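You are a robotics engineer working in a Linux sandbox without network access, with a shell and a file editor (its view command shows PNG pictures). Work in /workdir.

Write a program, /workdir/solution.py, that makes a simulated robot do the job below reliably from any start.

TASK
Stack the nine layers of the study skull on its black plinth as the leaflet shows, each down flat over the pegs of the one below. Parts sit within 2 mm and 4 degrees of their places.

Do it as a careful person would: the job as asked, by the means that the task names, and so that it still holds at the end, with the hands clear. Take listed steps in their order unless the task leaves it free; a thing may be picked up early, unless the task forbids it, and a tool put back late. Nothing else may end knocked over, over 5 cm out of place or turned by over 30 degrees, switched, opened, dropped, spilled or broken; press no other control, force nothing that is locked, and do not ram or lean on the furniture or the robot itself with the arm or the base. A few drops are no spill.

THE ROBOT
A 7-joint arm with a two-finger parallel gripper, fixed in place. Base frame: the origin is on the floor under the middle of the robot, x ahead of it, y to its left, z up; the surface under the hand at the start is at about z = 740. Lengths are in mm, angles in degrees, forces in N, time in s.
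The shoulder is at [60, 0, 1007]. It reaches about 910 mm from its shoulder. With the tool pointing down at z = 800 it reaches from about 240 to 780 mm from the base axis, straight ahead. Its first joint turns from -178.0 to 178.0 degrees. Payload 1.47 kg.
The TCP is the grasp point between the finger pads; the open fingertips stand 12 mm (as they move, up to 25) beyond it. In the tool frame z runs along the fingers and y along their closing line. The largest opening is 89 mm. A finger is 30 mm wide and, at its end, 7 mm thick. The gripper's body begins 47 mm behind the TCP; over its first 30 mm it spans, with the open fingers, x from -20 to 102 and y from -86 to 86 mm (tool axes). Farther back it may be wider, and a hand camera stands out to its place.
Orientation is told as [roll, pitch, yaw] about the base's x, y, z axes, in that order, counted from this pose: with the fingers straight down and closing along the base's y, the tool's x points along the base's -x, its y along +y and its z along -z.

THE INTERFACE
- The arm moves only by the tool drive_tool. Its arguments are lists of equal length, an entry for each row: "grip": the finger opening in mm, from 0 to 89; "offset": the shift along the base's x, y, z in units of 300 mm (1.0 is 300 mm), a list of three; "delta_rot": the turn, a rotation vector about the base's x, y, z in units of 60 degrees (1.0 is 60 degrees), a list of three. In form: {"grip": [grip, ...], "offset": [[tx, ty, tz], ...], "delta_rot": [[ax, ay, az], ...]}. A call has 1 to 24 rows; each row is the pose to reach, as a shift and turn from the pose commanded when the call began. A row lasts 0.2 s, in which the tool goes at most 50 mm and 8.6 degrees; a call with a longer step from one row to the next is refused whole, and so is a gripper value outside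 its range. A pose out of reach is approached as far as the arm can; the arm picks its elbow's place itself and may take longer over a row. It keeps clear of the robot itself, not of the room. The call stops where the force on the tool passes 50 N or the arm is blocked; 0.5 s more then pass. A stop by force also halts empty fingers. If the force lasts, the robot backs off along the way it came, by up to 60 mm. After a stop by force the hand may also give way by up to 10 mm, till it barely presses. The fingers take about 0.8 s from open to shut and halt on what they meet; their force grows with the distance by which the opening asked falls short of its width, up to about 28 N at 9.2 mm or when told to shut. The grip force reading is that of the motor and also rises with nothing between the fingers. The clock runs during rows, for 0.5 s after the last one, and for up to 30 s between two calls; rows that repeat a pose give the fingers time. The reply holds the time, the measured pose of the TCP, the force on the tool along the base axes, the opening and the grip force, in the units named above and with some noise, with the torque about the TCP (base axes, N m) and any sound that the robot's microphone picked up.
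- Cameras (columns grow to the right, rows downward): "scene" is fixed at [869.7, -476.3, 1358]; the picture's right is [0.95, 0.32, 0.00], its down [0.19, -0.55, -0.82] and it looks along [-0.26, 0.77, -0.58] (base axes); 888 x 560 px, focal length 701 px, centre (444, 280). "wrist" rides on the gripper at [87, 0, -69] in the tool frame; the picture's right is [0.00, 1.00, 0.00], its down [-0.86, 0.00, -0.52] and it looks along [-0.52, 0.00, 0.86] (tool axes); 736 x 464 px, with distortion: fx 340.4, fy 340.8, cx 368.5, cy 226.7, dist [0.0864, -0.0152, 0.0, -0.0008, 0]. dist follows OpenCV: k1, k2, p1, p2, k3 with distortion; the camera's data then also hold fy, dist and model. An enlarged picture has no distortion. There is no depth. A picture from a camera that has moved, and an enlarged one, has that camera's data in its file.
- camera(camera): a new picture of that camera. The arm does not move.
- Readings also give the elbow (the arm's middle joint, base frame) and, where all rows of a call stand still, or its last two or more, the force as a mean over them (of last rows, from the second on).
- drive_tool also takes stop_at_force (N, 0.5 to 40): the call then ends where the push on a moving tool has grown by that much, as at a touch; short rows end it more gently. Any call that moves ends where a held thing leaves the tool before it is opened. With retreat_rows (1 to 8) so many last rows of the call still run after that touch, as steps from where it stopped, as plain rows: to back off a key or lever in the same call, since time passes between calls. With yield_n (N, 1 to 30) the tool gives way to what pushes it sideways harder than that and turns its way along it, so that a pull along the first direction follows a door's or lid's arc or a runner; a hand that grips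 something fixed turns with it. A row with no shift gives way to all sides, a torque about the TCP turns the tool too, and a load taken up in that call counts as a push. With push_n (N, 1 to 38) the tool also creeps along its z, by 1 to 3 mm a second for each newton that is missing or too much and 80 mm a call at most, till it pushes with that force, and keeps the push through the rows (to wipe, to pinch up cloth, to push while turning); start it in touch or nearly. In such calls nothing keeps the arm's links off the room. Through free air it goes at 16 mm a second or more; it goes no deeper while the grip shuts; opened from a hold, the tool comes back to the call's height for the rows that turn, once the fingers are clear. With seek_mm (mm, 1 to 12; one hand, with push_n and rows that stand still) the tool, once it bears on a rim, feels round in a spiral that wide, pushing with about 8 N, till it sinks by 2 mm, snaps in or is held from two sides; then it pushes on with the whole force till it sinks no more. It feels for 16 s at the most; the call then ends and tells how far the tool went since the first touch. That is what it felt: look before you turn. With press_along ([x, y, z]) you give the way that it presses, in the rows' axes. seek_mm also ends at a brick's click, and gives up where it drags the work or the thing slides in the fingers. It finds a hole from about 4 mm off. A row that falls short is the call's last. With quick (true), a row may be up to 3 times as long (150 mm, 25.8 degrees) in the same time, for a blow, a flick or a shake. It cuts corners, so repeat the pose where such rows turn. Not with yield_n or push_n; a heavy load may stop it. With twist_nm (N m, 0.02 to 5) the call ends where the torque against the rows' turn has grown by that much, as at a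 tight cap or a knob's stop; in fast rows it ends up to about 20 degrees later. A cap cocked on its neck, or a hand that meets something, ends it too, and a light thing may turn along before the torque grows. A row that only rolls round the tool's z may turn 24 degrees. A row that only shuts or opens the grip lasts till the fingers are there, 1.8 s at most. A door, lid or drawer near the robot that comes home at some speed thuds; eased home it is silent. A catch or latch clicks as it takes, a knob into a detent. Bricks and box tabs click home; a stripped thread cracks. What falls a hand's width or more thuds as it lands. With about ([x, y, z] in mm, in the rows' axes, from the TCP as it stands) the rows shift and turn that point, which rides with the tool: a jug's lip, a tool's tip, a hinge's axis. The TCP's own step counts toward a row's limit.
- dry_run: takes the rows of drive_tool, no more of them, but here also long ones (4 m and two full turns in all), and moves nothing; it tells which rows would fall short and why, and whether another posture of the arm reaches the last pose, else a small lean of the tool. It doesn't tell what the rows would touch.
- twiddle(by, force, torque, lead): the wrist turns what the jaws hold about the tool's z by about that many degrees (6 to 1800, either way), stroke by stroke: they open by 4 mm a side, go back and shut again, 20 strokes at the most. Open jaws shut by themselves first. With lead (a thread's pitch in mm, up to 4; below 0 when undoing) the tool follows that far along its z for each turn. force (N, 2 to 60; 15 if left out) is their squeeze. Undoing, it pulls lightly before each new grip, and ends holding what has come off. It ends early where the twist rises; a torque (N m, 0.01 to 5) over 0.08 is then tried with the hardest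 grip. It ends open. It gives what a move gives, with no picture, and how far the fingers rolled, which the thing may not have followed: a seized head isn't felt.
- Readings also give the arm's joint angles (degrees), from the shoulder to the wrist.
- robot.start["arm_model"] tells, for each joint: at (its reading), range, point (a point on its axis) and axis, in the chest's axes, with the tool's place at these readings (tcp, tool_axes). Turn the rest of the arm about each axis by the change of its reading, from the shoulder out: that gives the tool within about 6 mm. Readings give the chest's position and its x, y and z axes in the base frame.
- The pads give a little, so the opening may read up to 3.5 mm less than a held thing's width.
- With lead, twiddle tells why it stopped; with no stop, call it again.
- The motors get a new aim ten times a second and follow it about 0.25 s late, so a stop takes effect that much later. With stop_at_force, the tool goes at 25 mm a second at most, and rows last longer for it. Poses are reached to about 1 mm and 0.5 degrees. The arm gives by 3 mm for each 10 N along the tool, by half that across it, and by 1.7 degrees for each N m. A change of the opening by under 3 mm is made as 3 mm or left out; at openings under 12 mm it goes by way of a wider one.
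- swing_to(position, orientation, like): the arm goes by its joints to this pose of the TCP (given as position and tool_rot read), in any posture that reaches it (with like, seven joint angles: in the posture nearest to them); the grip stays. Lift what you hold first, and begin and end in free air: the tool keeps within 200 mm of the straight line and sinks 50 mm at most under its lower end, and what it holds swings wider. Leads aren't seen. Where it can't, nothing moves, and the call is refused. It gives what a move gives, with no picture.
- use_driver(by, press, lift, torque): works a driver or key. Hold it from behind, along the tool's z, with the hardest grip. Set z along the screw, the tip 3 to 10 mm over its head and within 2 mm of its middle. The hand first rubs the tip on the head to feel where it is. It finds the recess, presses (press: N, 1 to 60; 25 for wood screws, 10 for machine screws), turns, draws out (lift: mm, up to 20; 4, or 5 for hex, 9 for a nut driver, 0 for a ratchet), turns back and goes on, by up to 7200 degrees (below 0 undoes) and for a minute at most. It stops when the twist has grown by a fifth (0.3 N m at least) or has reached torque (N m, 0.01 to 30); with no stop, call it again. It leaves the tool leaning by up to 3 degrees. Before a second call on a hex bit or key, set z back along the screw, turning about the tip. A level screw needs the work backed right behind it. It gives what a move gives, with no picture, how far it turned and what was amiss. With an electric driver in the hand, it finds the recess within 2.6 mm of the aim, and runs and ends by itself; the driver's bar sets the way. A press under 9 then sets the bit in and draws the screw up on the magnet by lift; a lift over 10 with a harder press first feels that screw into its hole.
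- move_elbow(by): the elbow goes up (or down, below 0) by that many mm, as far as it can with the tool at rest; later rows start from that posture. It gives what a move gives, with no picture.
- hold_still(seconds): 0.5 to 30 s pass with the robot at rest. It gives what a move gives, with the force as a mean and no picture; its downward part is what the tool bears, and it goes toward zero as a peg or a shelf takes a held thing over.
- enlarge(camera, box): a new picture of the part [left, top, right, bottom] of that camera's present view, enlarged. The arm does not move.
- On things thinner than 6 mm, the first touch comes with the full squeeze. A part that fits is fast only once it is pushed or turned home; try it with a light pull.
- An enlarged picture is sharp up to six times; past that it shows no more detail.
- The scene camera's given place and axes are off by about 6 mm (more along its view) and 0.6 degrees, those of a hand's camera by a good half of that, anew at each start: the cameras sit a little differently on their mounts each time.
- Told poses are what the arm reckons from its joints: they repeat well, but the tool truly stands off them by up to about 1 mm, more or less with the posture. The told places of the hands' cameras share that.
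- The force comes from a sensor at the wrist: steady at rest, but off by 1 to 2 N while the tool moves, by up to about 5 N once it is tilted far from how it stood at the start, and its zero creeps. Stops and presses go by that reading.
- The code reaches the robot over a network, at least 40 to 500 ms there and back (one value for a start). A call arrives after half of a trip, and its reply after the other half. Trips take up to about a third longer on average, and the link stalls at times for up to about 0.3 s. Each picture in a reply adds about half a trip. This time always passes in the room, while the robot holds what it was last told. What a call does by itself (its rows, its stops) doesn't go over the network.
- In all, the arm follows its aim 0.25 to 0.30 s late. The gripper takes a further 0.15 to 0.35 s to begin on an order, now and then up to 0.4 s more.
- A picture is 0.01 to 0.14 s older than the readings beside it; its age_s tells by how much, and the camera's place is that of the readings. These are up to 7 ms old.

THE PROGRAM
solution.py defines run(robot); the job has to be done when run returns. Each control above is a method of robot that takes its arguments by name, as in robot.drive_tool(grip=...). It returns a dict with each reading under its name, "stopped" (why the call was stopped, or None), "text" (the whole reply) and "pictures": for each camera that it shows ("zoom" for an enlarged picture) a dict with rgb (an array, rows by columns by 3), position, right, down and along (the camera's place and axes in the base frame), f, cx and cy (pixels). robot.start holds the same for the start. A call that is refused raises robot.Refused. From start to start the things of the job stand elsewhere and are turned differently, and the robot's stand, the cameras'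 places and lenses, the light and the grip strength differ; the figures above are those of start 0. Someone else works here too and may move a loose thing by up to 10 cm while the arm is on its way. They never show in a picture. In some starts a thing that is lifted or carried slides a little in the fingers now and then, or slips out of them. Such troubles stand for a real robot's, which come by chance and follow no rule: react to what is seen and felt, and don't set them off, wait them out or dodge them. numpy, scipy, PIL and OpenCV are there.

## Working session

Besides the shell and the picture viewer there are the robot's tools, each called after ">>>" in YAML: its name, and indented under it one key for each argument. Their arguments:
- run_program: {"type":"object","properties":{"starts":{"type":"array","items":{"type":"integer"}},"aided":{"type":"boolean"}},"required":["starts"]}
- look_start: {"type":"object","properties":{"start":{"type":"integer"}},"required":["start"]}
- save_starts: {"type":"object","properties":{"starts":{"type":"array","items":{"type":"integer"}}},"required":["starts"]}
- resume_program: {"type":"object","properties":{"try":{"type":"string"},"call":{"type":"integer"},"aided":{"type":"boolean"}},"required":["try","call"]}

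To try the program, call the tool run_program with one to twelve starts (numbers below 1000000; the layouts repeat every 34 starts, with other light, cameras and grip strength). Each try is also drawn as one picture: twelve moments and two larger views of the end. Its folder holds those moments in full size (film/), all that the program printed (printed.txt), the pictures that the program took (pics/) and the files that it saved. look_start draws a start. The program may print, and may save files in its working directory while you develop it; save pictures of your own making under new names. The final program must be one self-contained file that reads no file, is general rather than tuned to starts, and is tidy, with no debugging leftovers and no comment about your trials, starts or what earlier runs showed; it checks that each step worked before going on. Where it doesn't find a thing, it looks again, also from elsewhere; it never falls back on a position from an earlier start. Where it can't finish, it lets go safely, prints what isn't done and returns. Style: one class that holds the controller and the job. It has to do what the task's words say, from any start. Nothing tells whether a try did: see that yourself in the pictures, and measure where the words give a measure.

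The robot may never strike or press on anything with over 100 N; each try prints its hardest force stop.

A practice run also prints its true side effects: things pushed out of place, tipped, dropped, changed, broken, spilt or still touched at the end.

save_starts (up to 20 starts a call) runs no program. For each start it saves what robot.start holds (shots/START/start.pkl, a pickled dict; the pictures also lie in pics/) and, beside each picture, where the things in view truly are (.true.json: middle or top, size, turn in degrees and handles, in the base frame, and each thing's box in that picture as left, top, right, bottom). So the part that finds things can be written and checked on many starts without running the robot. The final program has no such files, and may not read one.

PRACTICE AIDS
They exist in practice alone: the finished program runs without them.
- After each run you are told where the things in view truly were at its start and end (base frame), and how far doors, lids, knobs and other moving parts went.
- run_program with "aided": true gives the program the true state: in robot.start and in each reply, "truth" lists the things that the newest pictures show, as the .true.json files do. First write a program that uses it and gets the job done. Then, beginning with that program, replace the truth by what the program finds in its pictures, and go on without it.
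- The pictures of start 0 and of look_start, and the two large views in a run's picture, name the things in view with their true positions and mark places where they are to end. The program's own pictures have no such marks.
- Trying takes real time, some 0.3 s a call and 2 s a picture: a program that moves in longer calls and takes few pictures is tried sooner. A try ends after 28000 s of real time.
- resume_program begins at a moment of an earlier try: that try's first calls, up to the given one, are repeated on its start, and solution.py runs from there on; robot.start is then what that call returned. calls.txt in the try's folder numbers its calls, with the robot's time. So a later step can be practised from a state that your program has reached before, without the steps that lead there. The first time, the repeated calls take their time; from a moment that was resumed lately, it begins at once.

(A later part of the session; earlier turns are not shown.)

```bash
cd /workdir && cat src/c_vision.py; cat dev/wrap.py; cat dev/lean.py
```

```text
# ---- Geometry

def turn(vector):
    return cv2.Rodrigues(np.radians(np.asarray(vector, float)))[0]


def turn_of(matrix):
    return Rotation.from_matrix(matrix[:3, :3]).as_rotvec(degrees=True)


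def frame(rotation=np.eye(3), place=(0, 0, 0)):
    pose = np.eye(4)
    pose[:3, :3], pose[:3, 3] = rotation, place
    return pose


def shift(x=0.0, y=0.0, z=0.0):
    return frame(place=(x, y, z))


def spin(x=0.0, y=0.0, z=0.0):
    return frame(turn((x, y, z)))


def inverse(pose):
    return np.linalg.inv(pose)


def apply(pose, points):
    return np.asarray(points) @ pose[:3, :3].T + pose[:3, 3]


def heading(vector):
    return np.degrees(np.arctan2(vector[1], vector[0]))


def wrap(angle):
    return (angle + 180) % 360 - 180


def tilt_of(pose):
    return np.degrees(np.arccos(min(abs(pose[2, 2]), 1.0)))


def levelled(pose):
    return frame(turn((0, 0, heading(pose[:3, 0]))), pose[:3, 3])


def difference(a, b):
    """The distance and the angle between two poses."""
    return np.linalg.norm(a[:3, 3] - b[:3, 3]), np.linalg.norm(turn_of(inverse(a) @ b))


def corners(*spans):
    return np.array(list(product(*spans)), float)


def box_distance(points, low, high):
    """The distance of the nearest point from a box; below zero inside it."""
    out = np.maximum(np.subtract(low, points), np.subtract(points, high))
    return (np.linalg.norm(np.maximum(out, 0), axis=-1) + np.minimum(out.max(-1), 0)).min()


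# ---- Edge models. A row holds a point (x, y, z), the normal (x, y) toward the darker side, the range of
# the sight line's slope along that normal in which the edge shows, and 1 where it is yellow, not bright.

ALWAYS = (-99, 99)


def trace(line, z, slopes=ALWAYS, yellow=0, gap=1.0):
    line = np.asarray(line, float)
    run = np.r_[0, np.cumsum(np.linalg.norm(np.diff(line, axis=0), axis=1))]
    count = max(int(run[-1] / gap), 1)
    marks = (np.arange(count) + 0.5) * run[-1] / count
    behind, points, ahead = (np.c_[np.interp(marks + d, run, line[:, 0]), np.interp(marks + d, run, line[:, 1])]
                             for d in (-0.5, 0, 0.5))
    along = (ahead - behind) / np.linalg.norm(ahead - behind, axis=1)[:, None]
    return np.c_[points, np.full(count, z), along[:, 1], -along[:, 0], np.tile([*slopes, yellow], (count, 1))]


def ring(x, z, radius, slopes=ALWAYS, yellow=0, count=24):
    """A disc's edge, or with a radius below zero a hole's."""
    angles = np.arange(count) * 2 * np.pi / count
    out = np.c_[np.cos(angles), np.sin(angles)]
    return np.c_[[x, 0] + abs(radius) * out, np.full(count, z), np.sign(radius) * out,
                 np.tile([*slopes, yellow], (count, 1))]


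def rectangle(back, front, half):
    return [(back, -half), (front, -half), (front, half), (back, half), (back, -half)]


def peg(x, z, radius=3.0):
    return np.vstack([ring(x, z, radius, (-99, 0), 1), ring(x, z + 2, radius, (-0.1, 0.1), 1, 48)])


def pegs_of(name):
    return () if name == 'crown' else (-7, 29) if LAYERS.index(name) % 2 else (-30, 8)


def layer_model(name):
    foot_shows = {'forehead': 0.05, 'dome': 0.3, 'crown': 0.8}
    rows = []
    for kind, text in OUTLINES[name].items():
        z, slopes = {'top': (THICKNESS, ALWAYS), 'brim': (THICKNESS, (0.55, 99)),
                     'foot': (0.3 * (name == 'crown'), (-99, foot_shows.get(name)))}[kind]
        for piece in text.split(';'):
            line = np.array([pair.split(',') for pair in piece.split()], float) / 10
            rows.append(trace(line, z, slopes))
            if name not in ('dome', 'crown'):
                rows.append(trace(line[::-1] * [1, -1], z, slopes))
    if name == 'crown':
        rows += [ring(KNOB, z, 6.85, (-0.06, 0.06), 1, 96) for z in (19, 21, 23, 25)]
        rows += [ring(KNOB, 26, 6.7, (0.1, 0.4), 1, 48), ring(KNOB, 29.3, 5.5, (0.5, 99), 1, 48)]
    else:
        holes = (-19, 19) if LAYERS.index(name) % 2 else (-18, 18)
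        rows += [ring(x, THICKNESS, -3.3) for x in holes] + [peg(x, THICKNESS) for x in pegs_of(name)]
    return np.vstack(rows)


def pegs_model():
    """What is yellow on the plinth: its pegs, which look slimmer on black, and its label."""
    return np.vstack([peg(-18, 0, 2.6), peg(18, 0, 2.6), trace(rectangle(78.65, 93.6, 35.55), -0.2, yellow=1)])


def plinth_model():
    body = rectangle(-80.85, 94.8, 54.85)[::-1]
    return np.vstack([trace(body, -1, (-99, -0.08), gap=2), trace(body, 1 - PLINTH_HEIGHT, (0.15, 99), gap=2),
                      pegs_model()])


def leaflet_model():
    """The sheet's border, in a frame at the middle of its foot with x up the sheet."""
    return trace(rectangle(10, 307, 210), 0, gap=5)


def marks_of(name, model):
    """The edges by which a thing is searched for, in a few level planes."""
    if name == 'leaflet':
        back = np.tan(np.radians(LEAFLET_LEAN))
        rows = [trace([(9 * back, 210), (9 * back, -210)], 9, gap=5)]
        rows += [trace([(266 * back, -210), (266 * back, 210)], 266, gap=5)]
        rows += [trace([(z * back + 8 * side, 210 * side), (z * back - 8 * side, 210 * side)], z)
                 for z in (40, 90, 140, 190, 240) for side in (-1, 1)]
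        return np.vstack(rows)
    marks = model[(model[:, 5] < -9) & ((model[:, 7] == 0) | (model[:, 6] > 9))]
    return np.vstack([marks, ring(KNOB, 23, 6.9, yellow=1, count=60)]) if name == 'crown' else marks


def seat(index):
    """A layer's place in the plinth's frame."""
    return shift(-11.0 * (index % 2), 0, index * THICKNESS)


# ---- Pictures

def make_view(picture, camera):
    rgb = cv2.GaussianBlur(picture['rgb'].astype(np.float32), (0, 0), 0.8)
    red, green, blue = cv2.split(rgb)
    shades = [1.2 * red + 0.3 * green - 0.5 * blue, 255 * (red - blue) / (red + 25)]
    slopes = np.dstack([cv2.Sobel(s, cv2.CV_32F, dx, 1 - dx, scale=1 / 8) for s in shades for dx in (1, 0)])
    free = np.zeros(rgb.shape[:2], np.uint8)
    free[4:-4, 4:-4] = 1
    return SimpleNamespace(camera=camera, f=picture['f'], centre=np.array([picture['cx'], picture['cy']]),
                           shades=shades, slopes=slopes, free=free)


def camera_of(picture):
    left, _, right = np.linalg.svd(np.array([picture['right'], picture['down'], picture['along']]).T)
    return frame(left @ right, picture['position'])


def project(view, points):
    """The pixels of points, and the size of a pixel there."""
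    local = (points - view.camera[:3, 3]) @ view.camera[:3, :3]
    size = np.maximum(local[..., 2], 1.0) / view.f
    return local[..., :2] / size[..., None] + view.centre, size


def sample(image, pixels, mode=cv2.INTER_LINEAR):
    pixels = np.asarray(pixels, np.float32)
    if pixels.ndim == 2:
        return cv2.remap(image, pixels[None], None, mode)[0]
    return cv2.remap(image, pixels, None, mode)


def blank_out(view, points):
    """Leaves out of the view what a convex body with these corners hides."""
    pixels = np.clip(project(view, points)[0], -20000, 20000).astype(np.int32)
    cv2.fillConvexPoly(view.free, cv2.convexHull(pixels), 0)


def find_edges(view, model, pose, reach):
    """Looks across the model's visible edges. Each edge found is a plane through the camera."""
    eye = apply(inverse(pose), view.camera[:3, 3])
    ray = model[:, :3] - eye
    slope = (ray[:, :2] * model[:, 3:5]).sum(1) / np.maximum(-ray[:, 2], 1e-3)
    facing = (slope >= model[:, 5]) & (slope <= model[:, 6])
    points = apply(pose, model[:, :3])
    pixels, size = project(view, points)
    seen = facing & (sample(view.free, pixels, cv2.INTER_NEAREST) > 0)
    if seen.sum() < 20:
        return None
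    rows, points, pixels, size = model[seen], points[seen], pixels[seen], size[seen]
    along = project(view, points + 0.1 * np.c_[-rows[:, 4], rows[:, 3]] @ pose[:3, :2].T)[0] - pixels
    normal = np.c_[-along[:, 1], along[:, 0]] / (np.linalg.norm(along, axis=1)[:, None] + 1e-9)
    half = int(np.clip(reach / np.median(size), 3, 60))
    steps = np.arange(-half - 1, half + 2)
    line = pixels[:, None] + steps[None, :, None] * normal[:, None]
    rise = sample(view.slopes, line)
    rise = np.where(rows[:, 7, None, None] > 0, rise[..., 2:], rise[..., :2])
    fall = -(rise * normal[:, None]).sum(2)
    skew = np.abs(rise[..., 0] * normal[:, None, 1] - rise[..., 1] * normal[:, None, 0])[:, 1:-1]
    before, here, after = fall[:, :-2], fall[:, 1:-1], fall[:, 2:]
    peak = (here >= before) & (here > after) & (here > 1.6 * skew)
    peak &= sample(view.free, line[:, 1:-1], cv2.INTER_NEAREST) > 0
    best = (np.where(peak, here, 0) * np.exp(-(steps[1:-1] / half) ** 2)).argmax(1)
    before, here, after, peak = (a[np.arange(len(best)), best] for a in (before, here, after, peak))
    found = peak & (here > max(1.5, 0.1 * np.percentile(here, 75)))
    if found.sum() < 12:
        return None
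    offset = best - half + 0.5 * (before - after) / np.minimum(before - 2 * here + after, -1e-6)
    edge = (pixels + offset[:, None] * normal - view.centre) / view.f
    planes = np.c_[normal, -(normal * edge).sum(1)]
    planes /= np.linalg.norm(planes, axis=1)[:, None]
    return SimpleNamespace(points=rows[found, :3], planes=planes[found], size=size[found],
                           seen=int(seen.sum()), facing=int(facing.sum()))


def fit(view, model, guess, spread, reaches=(8, 4, 2, 1, 0.8)):
    """Moves the model onto the view's edges. spread: how far the guess may be off in place, height, tilt, yaw.

    The result's support is the share of the visible edges that were met, its score that of all facing ones.
    """
    place, height, tilt, yaw = spread
    prior = 1 / np.array([place, place, height, tilt, tilt, yaw]) ** 2
    pose = guess
    for reach in reaches:
        edges = find_edges(view, model, pose, reach)
        if edges is None:
            return SimpleNamespace(pose=guess, support=0.0, score=0.0)
        planes = edges.planes @ view.camera[:3, :3].T
        for scale in (1.0, 0.6, 0.4, 0.25, 0.25):
            points = apply(pose, edges.points)
            miss = ((points - view.camera[:3, 3]) * planes).sum(1) + 0.15 * edges.size
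            width = np.maximum(scale * reach, 0.6 * edges.size)
            weight = 1 / (1 + (miss / width) ** 2) ** 2 / (2 * width) ** 2
            effect = np.c_[planes, np.radians(np.cross(points - pose[:3, 3], planes))]
            drift = np.r_[pose[:3, 3] - guess[:3, 3], turn_of(pose[:3, :3] @ guess[:3, :3].T)]
            step = -np.linalg.solve(effect.T @ (effect * weight[:, None]) + np.diag(prior),
                                    effect.T @ (weight * miss) + prior * drift)
            pose = frame(turn(step[3:]) @ pose[:3, :3], pose[:3, 3] + step[:3])
    met = np.abs(miss) < np.maximum(0.35, 0.8 * edges.size)
    return SimpleNamespace(pose=pose, support=met.sum() / edges.seen, score=met.sum() / edges.facing,
                           points=edges.points[met], planes=edges.planes[met], size=edges.size[met])


def search(view, marks, plane, radius, angles, cell, count):
    """The best poses for a model's marks, shifted within a plane by up to radius and turned by the angles."""
    extent = np.abs(marks[:, :2]).max()
    side = fft.next_fast_len(int(2 * (radius + extent) / cell))
    axis = (np.arange(side) - side // 2) * cell
    x, y = np.meshgrid(axis, axis)
    levels = []
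    for z, yellow in np.unique(marks[:, [2, 7]], axis=0):
        pixels, size = project(view, apply(plane, np.dstack([x, y, np.full_like(x, z)])))
        free = cv2.erode(sample(view.free, pixels, cv2.INTER_NEAREST), np.ones((5, 5)))
        if not free.any():
            continue
        shade = cv2.GaussianBlur(view.shades[int(yellow)], (0, 0), 0.4 * cell / np.median(size[free > 0]))
        rise_y, rise_x = np.gradient(cv2.GaussianBlur(sample(shade, pixels), (0, 0), 0.7))
        fall = -(rise_x + 1j * rise_y) * free
        rows = marks[(marks[:, 2] == z) & (marks[:, 7] == yellow)]
        levels.append((fft.fft2((fall / (np.abs(fall) + 8)).astype(np.complex64)),
                       (rows[:, 0] + 1j * rows[:, 1]) / cell, rows[:, 3] + 1j * rows[:, 4]))
    best, best_angle = np.zeros((side, side)), np.zeros((side, side))
    for angle in angles if levels else ():
        rotor, total = np.exp(1j * np.radians(angle)), 0
        for spectrum, points, normals in levels:
            stamp = np.zeros((side, side), np.complex64)
            at = points * rotor
            np.add.at(stamp, (np.rint(at.imag).astype(int), np.rint(at.real).astype(int)), normals * rotor)
            total = total + spectrum * np.conj(fft.fft2(stamp))
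        score = fft.ifft2(total).real
        best_angle[score > best] = angle
        best = np.maximum(best, score)
    best[np.hypot(x, y) > radius] = 0
    poses = []
    while len(poses) < count and best.max() > 0:
        top = np.unravel_index(best.argmax(), best.shape)
        poses.append(plane @ shift(x[top], y[top]) @ spin(z=best_angle[top]))
        best[np.hypot(x - x[top], y - y[top]) < 8 * cell] = 0
    return poses


# ---------------- practice-only logging
import pickle, time, traceback
CX={'chin':9.2,'lower teeth':12.5,'upper teeth':-3.5,'cheek':2.9,'eye':-12.1,'brow':.4,'forehead':-14.1,'dome':.4,'crown':-4.2,'plinth':7}
def pstr(T): return str(np.round(T[:3,3],2).tolist())+str(np.round(turn_of(T),2).tolist())
class Spy:
    def __init__(s,robot): s.r=robot; s.start=robot.start; s.Refused=robot.Refused; s.f=open('trace.txt','w'); s.truth={}; s.pic=None; s.n=0
    def log(s,*a): print(*a,file=s.f); s.f.flush()
    def __getattr__(s,k):
        def call(**kw):
            r=getattr(s.r,k)(**kw); s.n+=1
            if 'position' in r and k!='camera':
                extra=[l for l in r['text'].split('\n') if l.split(':')[0] not in ('clock','position','tool_rot','force','wrist_torque','gripper_width','finger_force','joint angles','elbow','chest position','chest axes',"joints allow a turn about the tool's z of")]
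                s.log('   .',s.n,k[:5],len(kw.get('grip',[])),r['clock'],r['position'],r['tool_rot'],'F',r['force'],'w',r['gripper_width'],'ff',r['finger_force'],'q',[round(q) for q in r["joint angles"]],r['stopped'] or '',' '.join(extra)[:200])
            else: s.pic=list(r['pictures'].values())[0]
            t=r.get('truth')
            if t:
                for x in (t['things'] if isinstance(t,dict) else t):
                    n=x['name'].replace(' layer','').replace('skull ','')
                    if n in CX:
                        o=s.truth.get(n)
                        if o and (np.abs(np.subtract(o['centre'],x['centre'])).max()>1.5) and not (s.job.held and s.job.held.name==n): s.log('   T moved',n,o['centre'],o.get('yaw'),'->',x['centre'],x.get('yaw'),x.get('tilt'))
                        s.truth[n]=x
            return r
        return call
class Dev(SkullStacker):
    rec=[]
    def match(s,view,name,guess,*a,**k):
        f=super().match(view,name,guess,*a,**k)
        who=traceback.extract_stack()[-2].name
        s.rec.append(dict(who=who,name=name,guess=guess,a=a,k=k,pic=cv2.imencode('.png',s.robot.pic['rgb'])[1],f=view.f,centre=view.centre,camera=view.camera,free=cv2.imencode('.png',view.free)[1],tool=s.tool,found=f and f.pose,truth=dict(s.robot.truth),width=s.width))
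        s.robot.log(' M',len(s.rec)-1,who,name,'NONE' if not f else f'sup {f.support:.2f} sc {f.score:.2f} vs guess {pstr(inverse(guess)@f.pose)} z {f.pose[2,3]:.2f} tilt {tilt_of(f.pose):.2f}')
        return f
    def calibrate(s):
        super().calibrate(); s.robot.log('MOUNT',pstr(s.mount_error))
    def calibrate_height(s):
        super().calibrate_height(); s.robot.log('MOUNT',pstr(s.mount_error))
    def pick_out(s,view,best,middle):
        super().pick_out(view,best,middle); s.robot.log('SURVEY',{k[:5]:round(float(v),2) for k,v in best.items()})
    def pick(s,name,**k):
        s.robot.log('PICK',name); return super().pick(name,**k)
    def approach(s,name,d):
        h=super().approach(name,d); s.robot.log(' HOLD x',h.x,'pitch',round(tilt_of(h.tool)),'open',h.opening,'cost',round(h.cost,1),'firm',h.firm,'direct',h.direct,'r/roll',s.polar(s.places[name]@h.tool)[[1,5]].round()); return h
    def seek_holes(s): super().seek_holes(); s.robot.log('SEEK',[l for l in s.reply['text'].split('\n') if 'went since' in l],s.reply['stopped'])
    def let_go(s):
        w=s.held.opening; super().let_go()
    def set_aside(s): s.robot.log('SET ASIDE'); super().set_aside()
    def locate(s,name): s.robot.log('LOCATE',name); super().locate(name); s.robot.log(' located',pstr(s.places[name]))
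    def find_stack(s): s.robot.log('FIND STACK'); super().find_stack()
    def clear_hand(s): s.robot.log('TROUBLE'); super().clear_hand()
    def find_leaflet(s): super().find_leaflet(); s.robot.log('LEAFLET',pstr(s.places['leaflet']) if 'leaflet' in s.places else 'NONE')
    def is_seated(s,name):
        r=super().is_seated(name); s.robot.log(' SEATED',name,r,pstr(s.offset)); s.offs.append(s.offset[:2,3].round(1).tolist()); return r
    offs=[]
    def feel_down(s,goal,force):
        g=super().feel_down(goal,force); s.robot.log(' feel_down left',round(g,2),'xy',np.round((s.tool-goal)[:2,3],2)); return g
def run(robot):
    spy=Spy(robot); d=Dev(spy); spy.job=d; t0=time.time()
    try: d.work()
    except Exception: traceback.print_exc()
    finally:
        pickle.dump(d.rec,open('rec.pkl','wb')); print('real',round(time.time()-t0),'calls',spy.n,'clock',d.reply['clock'],'offsets',d.offs[:-1])
import sys,glob; sys.path[:0]=['/workdir','/workdir/dev']
from shw import *
CX={'chin':9.2,'lower teeth':12.5,'upper teeth':-3.5,'cheek':2.9,'eye':-12.1,'brow':.4,'forehead':-14.1,'dome':.4,'crown':-4.2,'plinth':7}
for run in sys.argv[1:]:
    R=load(run); S={}
    for r in R:
        if r['who']=='is_seated' and r['found'] is not None and (r['name']!='crown' or 'crown' not in S): S[r['name']]=r['found']
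    T=R[-1]['truth']; base=levelled(S['chin'])
    print(run,'seen ',' '.join('%5.1f,%4.1f,%4.1f|'%(*(o:=inverse(base@seat(k))@S[n])[:2,3],heading(o[:3,0])) for k,n in enumerate(LAYERS) if n in S))
    if T:
        P=shift(*T['plinth']['centre'][:2],756)@spin(z=T['plinth']['yaw']-90)@shift(-7)
        print(run,'truth',' '.join('%5.1f,%4.1f,%4.1f|'%(*(apply(inverse(P@seat(k)),T[n]['centre'])[:2]-[CX[n],0]),wrap(T[n]['yaw']-T['plinth']['yaw'])) for k,n in enumerate(LAYERS) if n in S))
```

```bash
cd /workdir && sed -n 280,316p src/e_job.py; python3 dev/lean.py 17.1 17.12 17.19 17.22 17.0 17.21 17.24 17.26; ls runs | tail -12
```

```text
                    self.places['leaflet'] = found.pose
                    return

    def calibrate(self):
        """Finds how the hand camera truly sits, but for its height, by looking at one layer from several sides."""
        def stations(name):
            azimuth = self.polar(self.places[name])[0]
            middle = shift(*self.places[name][:2, 3], TABLE + BOARD_HEIGHT + THICKNESS) @ spin(z=azimuth)
            return [middle @ spin(z=roll) @ shift(x, y, z) @ OUTWARD for roll, x, y, z in (
                (-20, 40, 0, 170), (-50, 0, 50, 95), (-135, 0, 0, 70), (50, 0, -50, 95), (135, 0, 0, 70))]

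        def misses(values):
            error, pose = (frame(turn(v[3:]), v[:3]) for v in (values[:6], values[6:]))
            seen = [(apply(inverse(tool @ error @ self.camera) @ last @ pose, found.points) * found.planes).sum(1)
                    + 0.15 * found.size for tool, found in sightings]
            return np.concatenate([*seen, values[:6] / [5, 5, 0.01, 0.5, 0.5, 0.5]])

        for name in sorted(LAYERS[1:6], key=lambda name: abs(self.polar(self.places[name])[1] - 470)):
            if not all(map(self.allows, stations(name))):
                continue
            sightings = []
            for station in stations(name):
                self.travel(station)
                found = self.sight(name)
                if not found:
                    break
                sightings.append((self.tool, found))
            else:
                last = self.places[name]
                result = least_squares(misses, np.zeros(12))
                if np.std(result.fun) < 0.3:
                    self.mount_error = frame(turn(result.x[3:6]), result.x[:3])
                    return
        raise RuntimeError('the hand camera could not be calibrated')

    def view_plinth(self):
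        """A view from over one end of the plinth, where none of its sides shows."""
17.1 seen   -0.0,-0.0, 0.0|  -0.7, 0.8, 0.6|   0.1, 0.5,-0.0|  -0.9, 0.4, 0.3|  -0.0, 0.6,-0.1|   0.6,-0.7, 0.1|  -0.7,-0.5, 0.2|  -0.1,-1.0, 0.3|
17.1 truth  -0.8, 0.2, 0.0|  -0.9,-0.1, 0.0|  -0.9, 0.0, 0.0|  -0.5,-0.5, 0.0|  -0.7,-1.0, 0.0|  -1.4,-1.6, 0.0|  -0.9,-0.6, 1.0|  -0.8,-0.8, 1.0|
17.12 seen   -0.0, 0.0, 0.0|  -0.1, 0.5,-0.3|   0.2,-0.3,-0.5|  -1.0, 0.1,-0.4|  -1.4, 0.2,-0.3|  -1.8, 0.0,-0.4|  -1.9, 0.4,-0.3|  -1.5, 0.4,-0.4|
17.12 truth  -1.2,-0.1, 0.0|  -2.6,-0.4, 0.0|  -2.5,-0.1, 0.0|  -2.9, 0.3, 0.0|  -1.9, 0.5, 0.0|  -2.4, 0.4, 1.0|  -2.9, 0.7, 1.0|  -3.4, 0.5, 1.0|
17.19 seen    0.0, 0.0,-0.0|   1.1,-0.2, 0.1|   0.1,-0.1,-0.1|   0.3,-0.3,-0.0|   1.6,-0.3, 0.2|   0.9,-0.4, 0.3|   0.3,-0.7, 0.2|   1.9,-0.5,-0.0|
17.19 truth   0.0, 0.1, 0.0|  -1.2,-0.2, 0.0|  -0.7,-0.3, 0.0|  -0.1, 0.5, 0.0|   0.3,-0.1, 0.0|   0.1, 0.4, 0.0|   0.5, 0.8, 0.0|   0.6, 1.3, 0.0|
17.22 seen    0.0,-0.0, 0.0|   0.0, 0.6,-0.1|  -0.7,-0.8, 0.4|   0.0,-0.5, 0.0|   0.4,-0.4, 0.4|   0.2,-0.8, 0.4|   0.6,-0.2, 0.3|   1.1, 0.1, 1.1|
17.22 truth  -1.3, 0.4, 1.0|  -0.8,-0.3, 1.0|  -0.3, 0.2, 1.0|  -0.1, 0.6, 1.0|   0.7, 0.4, 1.0|   0.2, 0.8, 1.0|   0.5, 0.7, 1.0|   0.2, 0.8, 2.0|
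17.0 seen   -0.0,-0.0, 0.0|   0.9,-0.4, 0.5|   1.6, 0.8, 0.0|   1.4, 0.0,-0.1|   2.2, 0.2,-0.2|   2.3, 0.4,-0.3|   2.3, 0.7,-0.3|   2.7, 0.5,-0.1|
17.0 truth  -0.1,-0.6, 0.0|  -0.2,-0.2, 0.0|   0.6,-0.3, 0.0|   1.0,-0.5, 0.0|   1.5,-1.3, 0.0|   2.1,-0.5, 0.0|   2.0, 0.0, 0.0|   1.3, 0.1, 0.0|
17.21 seen    0.0, 0.0, 0.0|  -0.5,-0.4,-0.2|   0.8, 0.0, 0.3|   0.5, 0.5, 0.2|  -0.1,-0.1, 0.2|  -0.2,-1.0, 0.2|  -0.4,-0.1,-0.2|   0.3,-1.0,-0.1|
17.21 truth  -0.1,-0.7, 0.0|  -0.2,-0.1, 0.0|  -0.1,-0.9, 1.0|   0.3,-1.0, 1.0|   1.4,-1.0, 0.0|   0.7,-1.7, 0.0|   1.3,-1.8, 1.0|   1.4,-1.0, 1.0|
17.24 seen    0.0, 0.0,-0.0|  -0.2,-0.1, 0.0|   0.9,-0.1,-0.0|   0.8,-0.4,-0.1|   0.1,-0.1,-0.2|   0.5, 0.2, 0.2|  -0.3,-0.1, 0.1|   0.0,-0.1, 0.6|
17.24 truth  -0.8, 0.2, 0.0|  -0.9,-0.1, 0.0|  -0.9, 0.0, 0.0|  -1.3, 0.1, 0.0|  -0.1,-0.2, 0.0|  -0.8,-0.8, 1.0|  -0.3, 0.2, 0.0|  -0.2,-0.0, 1.0|
17.26 seen    0.0, 0.0,-0.0|   0.3, 1.0,-0.2|  -0.4, 0.7,-0.2|  -0.9, 0.9,-0.1|  -0.9, 1.1,-0.2|  -1.7, 2.0, 0.1|  -1.8, 2.0,-0.2|  -1.9, 1.6, 0.6|
17.26 truth  -1.2, 0.0,-1.0|  -1.5, 0.8,-1.0|  -1.5, 0.6, 0.0|  -2.0, 1.4, 0.0|  -2.0, 1.3, 0.0|  -2.5, 1.3,-1.0|  -2.0, 2.2, 0.0|  -2.5, 1.3, 0.0|
013_start1
014_start1
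015_start19
016_start12
017_start0
017_start1
017_start12
017_start19
017_start21
017_start22
017_start24
017_start26
```

```bash
cd /workdir && cat tr.sh; ./tr.sh 017_start12 | cut -c1-200
```

```text
#!/bin/bash
# tr.sh RUN_start : trace without the plain calls
grep -v "^   \." /workdir/runs/$1/trace.txt | cut -c1-${2:-170}
SURVEY {'plint': 0.5, 'chin': 0.81, 'lower': 0.94, 'upper': 0.82, 'cheek': 0.88, 'eye': 1.0, 'brow': 0.76, 'foreh': 0.9, 'dome': 0.5, 'crown': 0.53}
SURVEY {'plint': 0.67, 'chin': 0.88, 'lower': 0.94, 'upper': 0.82, 'cheek': 0.88, 'eye': 1.0, 'brow': 0.76, 'foreh': 0.9, 'dome': 0.55, 'crown': 0.53}
SURVEY {'plint': 0.67, 'chin': 0.88, 'lower': 0.94, 'upper': 0.82, 'cheek': 0.88, 'eye': 1.0, 'brow': 0.76, 'foreh': 0.93, 'dome': 0.98, 'crown': 1.0}
SURVEY {'plint': 0.67, 'chin': 0.88, 'lower': 0.94, 'upper': 0.9, 'cheek': 0.94, 'eye': 1.0, 'brow': 0.76, 'foreh': 0.93, 'dome': 0.98, 'crown': 1.0}
SURVEY {'plint': 0.67, 'chin': 0.88, 'lower': 0.94, 'upper': 0.9, 'cheek': 0.94, 'eye': 1.0, 'brow': 0.76, 'foreh': 0.93, 'dome': 0.98, 'crown': 1.0}
SURVEY {'plint': 0.67, 'chin': 0.88, 'lower': 0.94, 'upper': 0.9, 'cheek': 0.94, 'eye': 1.0, 'brow': 0.76, 'foreh': 0.93, 'dome': 0.98, 'crown': 1.0}
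SURVEY {'plint': 0.77, 'chin': 0.91, 'lower': 0.94, 'upper': 0.9, 'cheek': 0.94, 'eye': 1.0, 'brow': 0.95, 'foreh': 0.93, 'dome': 0.98, 'crown': 1.0}
LEAFLET [671.37, -308.17, 742.79][-1.81, -59.7, -3.3]
 M 0 sight lower teeth sup 0.98 sc 0.98 vs guess [-0.22, -2.32, -1.7][1.19, 2.16, -0.0] z 744.84 tilt 0.37
 M 1 sight lower teeth sup 0.97 sc 0.97 vs guess [-1.6, -0.39, -0.22][0.12, 0.08, 0.03] z 744.62 tilt 0.33
 M 2 sight lower teeth sup 0.95 sc 0.95 vs guess [-4.08, 3.54, 0.0][0.08, -0.08, -0.02] z 744.63 tilt 0.22
 M 3 sight lower teeth sup 0.96 sc 0.96 vs guess [7.86, 1.49, -0.21][0.03, -0.08, -0.04] z 744.39 tilt 0.14
 M 4 sight lower teeth sup 0.97 sc 0.97 vs guess [-4.13, 3.11, 0.09][0.2, -0.21, -0.01] z 744.48 tilt 0.15
MOUNT [3.33, -2.12, 0.0][-0.02, 0.36, -0.32]
 M 5 calibrate_height plinth sup 0.90 sc 0.90 vs guess [7.14, 2.88, -8.62][-0.19, 0.11, 0.79] z 752.19 tilt 0.22
MOUNT [3.33, -2.12, -3.81][-0.02, 0.36, -0.32]
 feel_down left 12.4 xy [-0.02 -0.12]
PICK chin
 M 6 sight chin sup 0.98 sc 0.98 vs guess [6.64, 6.73, 0.74][0.07, 0.41, 0.68] z 748.21 tilt 0.22
 HOLD x 22 pitch 0 open 86 cost 0.0 firm True direct True r/roll [507.  51.]
 feel_down left -0.14 xy [0.39 0.05]
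 M 7 measure_held chin sup 0.92 sc 0.79 vs guess [0.28, -0.24, -0.33][-0.02, -0.09, -0.09] z 814.93 tilt 0.49
 M 8 measure_stack pegs sup 0.99 sc 0.68 vs guess [0.55, -0.24, -0.3][-0.02, 0.02, 0.09] z 755.70 tilt 0.02
 M 9 measure_held chin sup 0.97 sc 0.84 vs guess [0.05, 0.37, -0.05][0.06, 0.11, 0.12] z 766.86 tilt 0.57
 feel_down left 8.24 xy [-0.14 -0.28]
 M 10 is_seated chin sup 0.87 sc 0.87 vs guess [-0.78, -0.21, 0.61][0.15, 0.19, 0.17] z 756.30 tilt 0.24
 M 11 is_seated plinth sup 0.89 sc 0.81 vs guess [0.51, -0.18, -0.0][-0.0, -0.0, -0.28] z 756.30 tilt 0.24
 SEATED chin True [-0.51, 0.18, 0.0][0.0, 0.0, 0.28]
PICK lower teeth
 M 12 sight lower teeth sup 1.00 sc 0.57 vs guess [0.21, -4.08, 3.58][-0.02, 0.45, 0.42] z 748.05 tilt 0.36
 HOLD x -16.5 pitch 0 open 18 cost 5.1 firm True direct True r/roll [516.  66.]
 feel_down left 0.99 xy [-0.26 -0.26]
 M 13 measure_held lower teeth sup 0.78 sc 0.29 vs guess [-0.19, -0.16, 0.03][-0.14, -0.17, 0.36] z 827.42 tilt 0.35
 M 14 measure_stack chin sup 0.98 sc 0.98 vs guess [-0.5, 0.35, 0.13][0.06, 0.11, 0.16] z 755.83 tilt 0.12
 M 15 measure_held lower teeth sup 0.89 sc 0.33 vs guess [0.19, -0.08, -0.08][-0.04, -0.07, -0.02] z 777.85 tilt 0.13
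 feel_down left 8.2 xy [-0.15 -0.74]
 M 16 is_seated lower teeth sup 0.94 sc 0.94 vs guess [-0.84, -0.42, 0.2][0.06, 0.24, -0.28] z 767.23 tilt 0.24
 M 17 is_seated plinth sup 0.88 sc 0.72 vs guess [0.91, -0.33, 0.0][-0.0, -0.0, 0.03] z 755.98 tilt 0.24
 SEATED lower teeth True [-0.91, 0.34, -0.0][0.0, 0.0, -0.03]
PICK upper teeth
 M 18 sight upper teeth sup 0.95 sc 0.64 vs guess [-2.0, -2.57, 3.33][-0.15, 0.58, 0.11] z 748.36 tilt 0.12
 HOLD x -14 pitch 16 open 20 cost 16.0 firm True direct True r/roll [758. -45.]
 feel_down left 0.01 xy [0.18 0.05]
 M 19 measure_held upper teeth sup 0.88 sc 0.45 vs guess [-0.3, -0.3, -0.62][-0.1, 0.23, 0.68] z 838.35 tilt 0.23
 M 20 measure_stack lower teeth sup 0.86 sc 0.85 vs guess [-0.42, 0.09, 0.68][0.1, 0.05, -0.35] z 767.71 tilt 0.11
 M 21 measure_held upper teeth sup 0.93 sc 0.48 vs guess [-0.41, -0.19, 0.1][-0.02, -0.01, -0.07] z 789.91 tilt 0.28
 feel_down left 7.67 xy [0.11 0.09]
 M 22 is_seated upper teeth sup 0.89 sc 0.89 vs guess [0.34, -0.32, -0.6][-0.02, 0.06, -0.1] z 778.30 tilt 0.07
 M 23 is_seated plinth sup 0.87 sc 0.65 vs guess [0.34, 0.47, 0.0][-0.0, 0.0, 0.18] z 755.90 tilt 0.07
 SEATED upper teeth True [-0.34, -0.47, -0.0][0.0, -0.0, -0.18]
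PICK cheek
 M 24 sight cheek sup 0.97 sc 0.77 vs guess [-3.74, 0.98, 0.64][0.17, 0.91, 0.13] z 748.19 tilt 0.32
 HOLD x -4 pitch 0 open 22 cost 0.0 firm True direct True r/roll [648.  38.]
 feel_down left -0.27 xy [ 0.17 -0.31]
 M 25 measure_held cheek sup 0.84 sc 0.48 vs guess [0.31, 0.31, -0.4][-0.01, -0.05, 0.42] z 850.21 tilt 0.10
 M 26 measure_stack upper teeth sup 0.87 sc 0.80 vs guess [0.4, -0.44, -0.59][0.04, 0.08, -0.18] z 778.32 tilt 0.09
 M 27 measure_held cheek sup 0.86 sc 0.50 vs guess [0.13, -0.11, -0.02][0.01, 0.01, -0.08] z 799.57 tilt 0.29
 feel_down left 8.06 xy [ 0.59 -0.17]
 M 28 is_seated cheek sup 0.95 sc 0.95 vs guess [-0.69, -0.65, 0.28][-0.24, 0.18, 0.11] z 789.80 tilt 0.30
 M 29 is_seated plinth sup 0.85 sc 0.53 vs guess [1.61, 0.1, 0.01][0.0, -0.0, 0.13] z 756.17 tilt 0.30
 SEATED cheek True [-1.61, -0.07, -0.01][-0.0, 0.0, -0.13]
PICK eye
 M 30 sight eye sup 0.95 sc 0.81 vs guess [-1.12, 0.31, 1.3][-1.06, 0.72, 0.15] z 748.02 tilt 0.33
 HOLD x -12 pitch 0 open 24 cost 0.0 firm True direct True r/roll [359.  89.]
 feel_down left 0.05 xy [0.17 0.61]
 M 31 measure_held eye sup 0.81 sc 0.52 vs guess [0.36, 0.13, 0.27][-0.19, -0.01, 0.33] z 860.23 tilt 0.38
 M 32 measure_stack cheek sup 0.93 sc 0.89 vs guess [-1.2, 0.39, 0.06][-0.05, 0.14, 0.09] z 789.58 tilt 0.15
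 M 33 measure_held eye sup 0.84 sc 0.54 vs guess [0.12, 0.03, -0.18][0.05, -0.04, 0.01] z 811.69 tilt 0.22
 feel_down left 8.19 xy [0.06 0.  ]
 M 34 is_seated eye sup 0.93 sc 0.93 vs guess [-0.71, -0.12, 0.16][-0.08, 0.11, 0.11] z 800.94 tilt 0.14
 M 35 is_seated plinth sup 0.86 sc 0.56 vs guess [1.87, -0.07, 0.0][-0.0, -0.0, 0.06] z 756.14 tilt 0.14
 SEATED eye True [-1.86, 0.07, -0.0][0.0, 0.0, -0.06]
PICK brow
 M 36 sight brow sup 0.97 sc 0.79 vs guess [5.9, 7.03, 1.97][0.2, -0.14, 0.8] z 747.84 tilt 0.27
 HOLD x 0 pitch 0 open 24 cost 0.0 firm True direct True r/roll [608.  57.]
 feel_down left 0.4 xy [ 0.28 -0.39]
 M 37 measure_held brow sup 0.70 sc 0.45 vs guess [-0.36, 0.12, 0.19][-0.13, -0.19, 0.5] z 871.33 tilt 0.35
 M 38 measure_stack eye sup 0.97 sc 0.95 vs guess [-0.39, -0.22, -0.32][-0.05, 0.12, 0.06] z 800.46 tilt 0.13
 M 39 measure_held brow sup 0.81 sc 0.52 vs guess [0.33, -0.16, 0.25][-0.0, 0.04, 0.07] z 823.09 tilt 0.15
 feel_down left 8.72 xy [-0.14  0.06]
 M 40 is_seated brow sup 0.94 sc 0.94 vs guess [-0.87, -0.12, 0.27][-0.03, 0.09, -0.01] z 811.93 tilt 0.10
 M 41 is_seated plinth sup 0.86 sc 0.57 vs guess [2.1, 0.12, 0.0][-0.0, -0.0, 0.14] z 755.92 tilt 0.10
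 SEATED brow True [-2.1, -0.09, -0.0][0.0, 0.0, -0.14]
PICK forehead
 M 42 sight forehead sup 0.98 sc 0.82 vs guess [-0.92, -1.12, 6.88][1.01, 5.82, 0.16] z 745.82 tilt 6.23
 HOLD x -14 pitch 0 open 24 cost 0.0 firm True direct True r/roll [562. -16.]
 feel_down left 0.12 xy [ 0.5  -0.23]
 M 43 measure_held forehead sup 0.79 sc 0.44 vs guess [-0.04, 0.31, 0.38][-0.04, -0.14, 0.58] z 882.63 tilt 0.42
 M 44 measure_stack brow sup 0.88 sc 0.88 vs guess [-0.1, 0.1, -0.02][0.01, 0.04, -0.07] z 811.64 tilt 0.04
 M 45 measure_held forehead sup 0.90 sc 0.51 vs guess [0.15, 0.07, -0.44][-0.04, -0.07, 0.01] z 833.72 tilt 0.13
 feel_down left 7.94 xy [ 0.28 -0.47]
 M 46 is_seated forehead sup 0.96 sc 0.96 vs guess [-0.49, -0.35, -0.28][0.01, 0.39, 0.18] z 822.56 tilt 0.39
 M 47 is_seated plinth sup 0.86 sc 0.60 vs guess [3.26, -0.38, 0.03][-0.0, -0.0, 0.04] z 755.37 tilt 0.39
 SEATED forehead True [-3.26, 0.38, -0.02][0.0, 0.0, -0.04]
PICK dome
 M 48 sight dome sup 1.00 sc 0.90 vs guess [-2.05, -1.34, 5.25][1.17, -1.25, -0.41] z 748.14 tilt 0.32
 HOLD x 9.3 pitch 0 open 18 cost 6.1 firm True direct True r/roll [246. -14.]
 feel_down left 0.44 xy [0.31 0.12]
 M 49 measure_held dome sup 0.82 sc 0.48 vs guess [-0.27, 0.06, 0.0][-0.05, -0.12, -0.29] z 893.76 tilt 0.40
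 M 50 measure_stack forehead sup 0.99 sc 0.99 vs guess [-0.18, 0.51, -0.48][0.01, 0.07, 0.09] z 822.36 tilt 0.07
 M 51 measure_held dome sup 0.85 sc 0.50 vs guess [0.1, 0.04, 0.21][0.13, -0.0, -0.08] z 844.14 tilt 0.22
 feel_down left 8.67 xy [ 0.15 -0.56]
 M 52 is_seated dome sup 0.95 sc 0.95 vs guess [-0.08, -0.78, 0.69][-0.15, 0.53, -0.04] z 834.26 tilt 0.55
 M 53 is_seated plinth sup 0.87 sc 0.62 vs guess [3.19, -0.31, 0.03][-0.0, -0.0, 0.13] z 755.76 tilt 0.55
 SEATED dome True [-3.19, 0.34, -0.03][0.0, 0.0, -0.13]
PICK crown
 M 54 sight crown sup 0.99 sc 0.99 vs guess [-1.16, -0.7, 1.65][-0.28, 0.21, 0.56] z 739.72 tilt 0.20
 HOLD x -1.8 pitch 0 open 28 cost 0.0 firm True direct True r/roll [388.  -7.]
 feel_down left 0.61 xy [ 0.16 -0.01]
 M 55 measure_held crown sup 0.71 sc 0.54 vs guess [0.2, -0.25, 0.47][-0.05, -0.1, -0.06] z 904.89 tilt 0.05
 M 56 measure_stack dome sup 0.97 sc 0.97 vs guess [0.3, 0.34, -0.06][-0.02, 0.07, -0.14] z 833.51 tilt 0.07
 feel_down left 8.68 xy [-0.01  0.25]
 M 57 knob_in_place crown sup 0.98 sc 0.98 vs guess [-0.19, -0.01, -0.0][-0.0, -0.0, 0.0] z 844.71 tilt 0.00
 M 58 knob_in_place crown sup 0.96 sc 0.96 vs guess [-0.26, 0.36, -0.0][0.0, -0.0, -0.0] z 844.71 tilt 0.00
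 SEATED crown True [-3.19, 0.34, -0.03][0.0, 0.0, -0.13]
```

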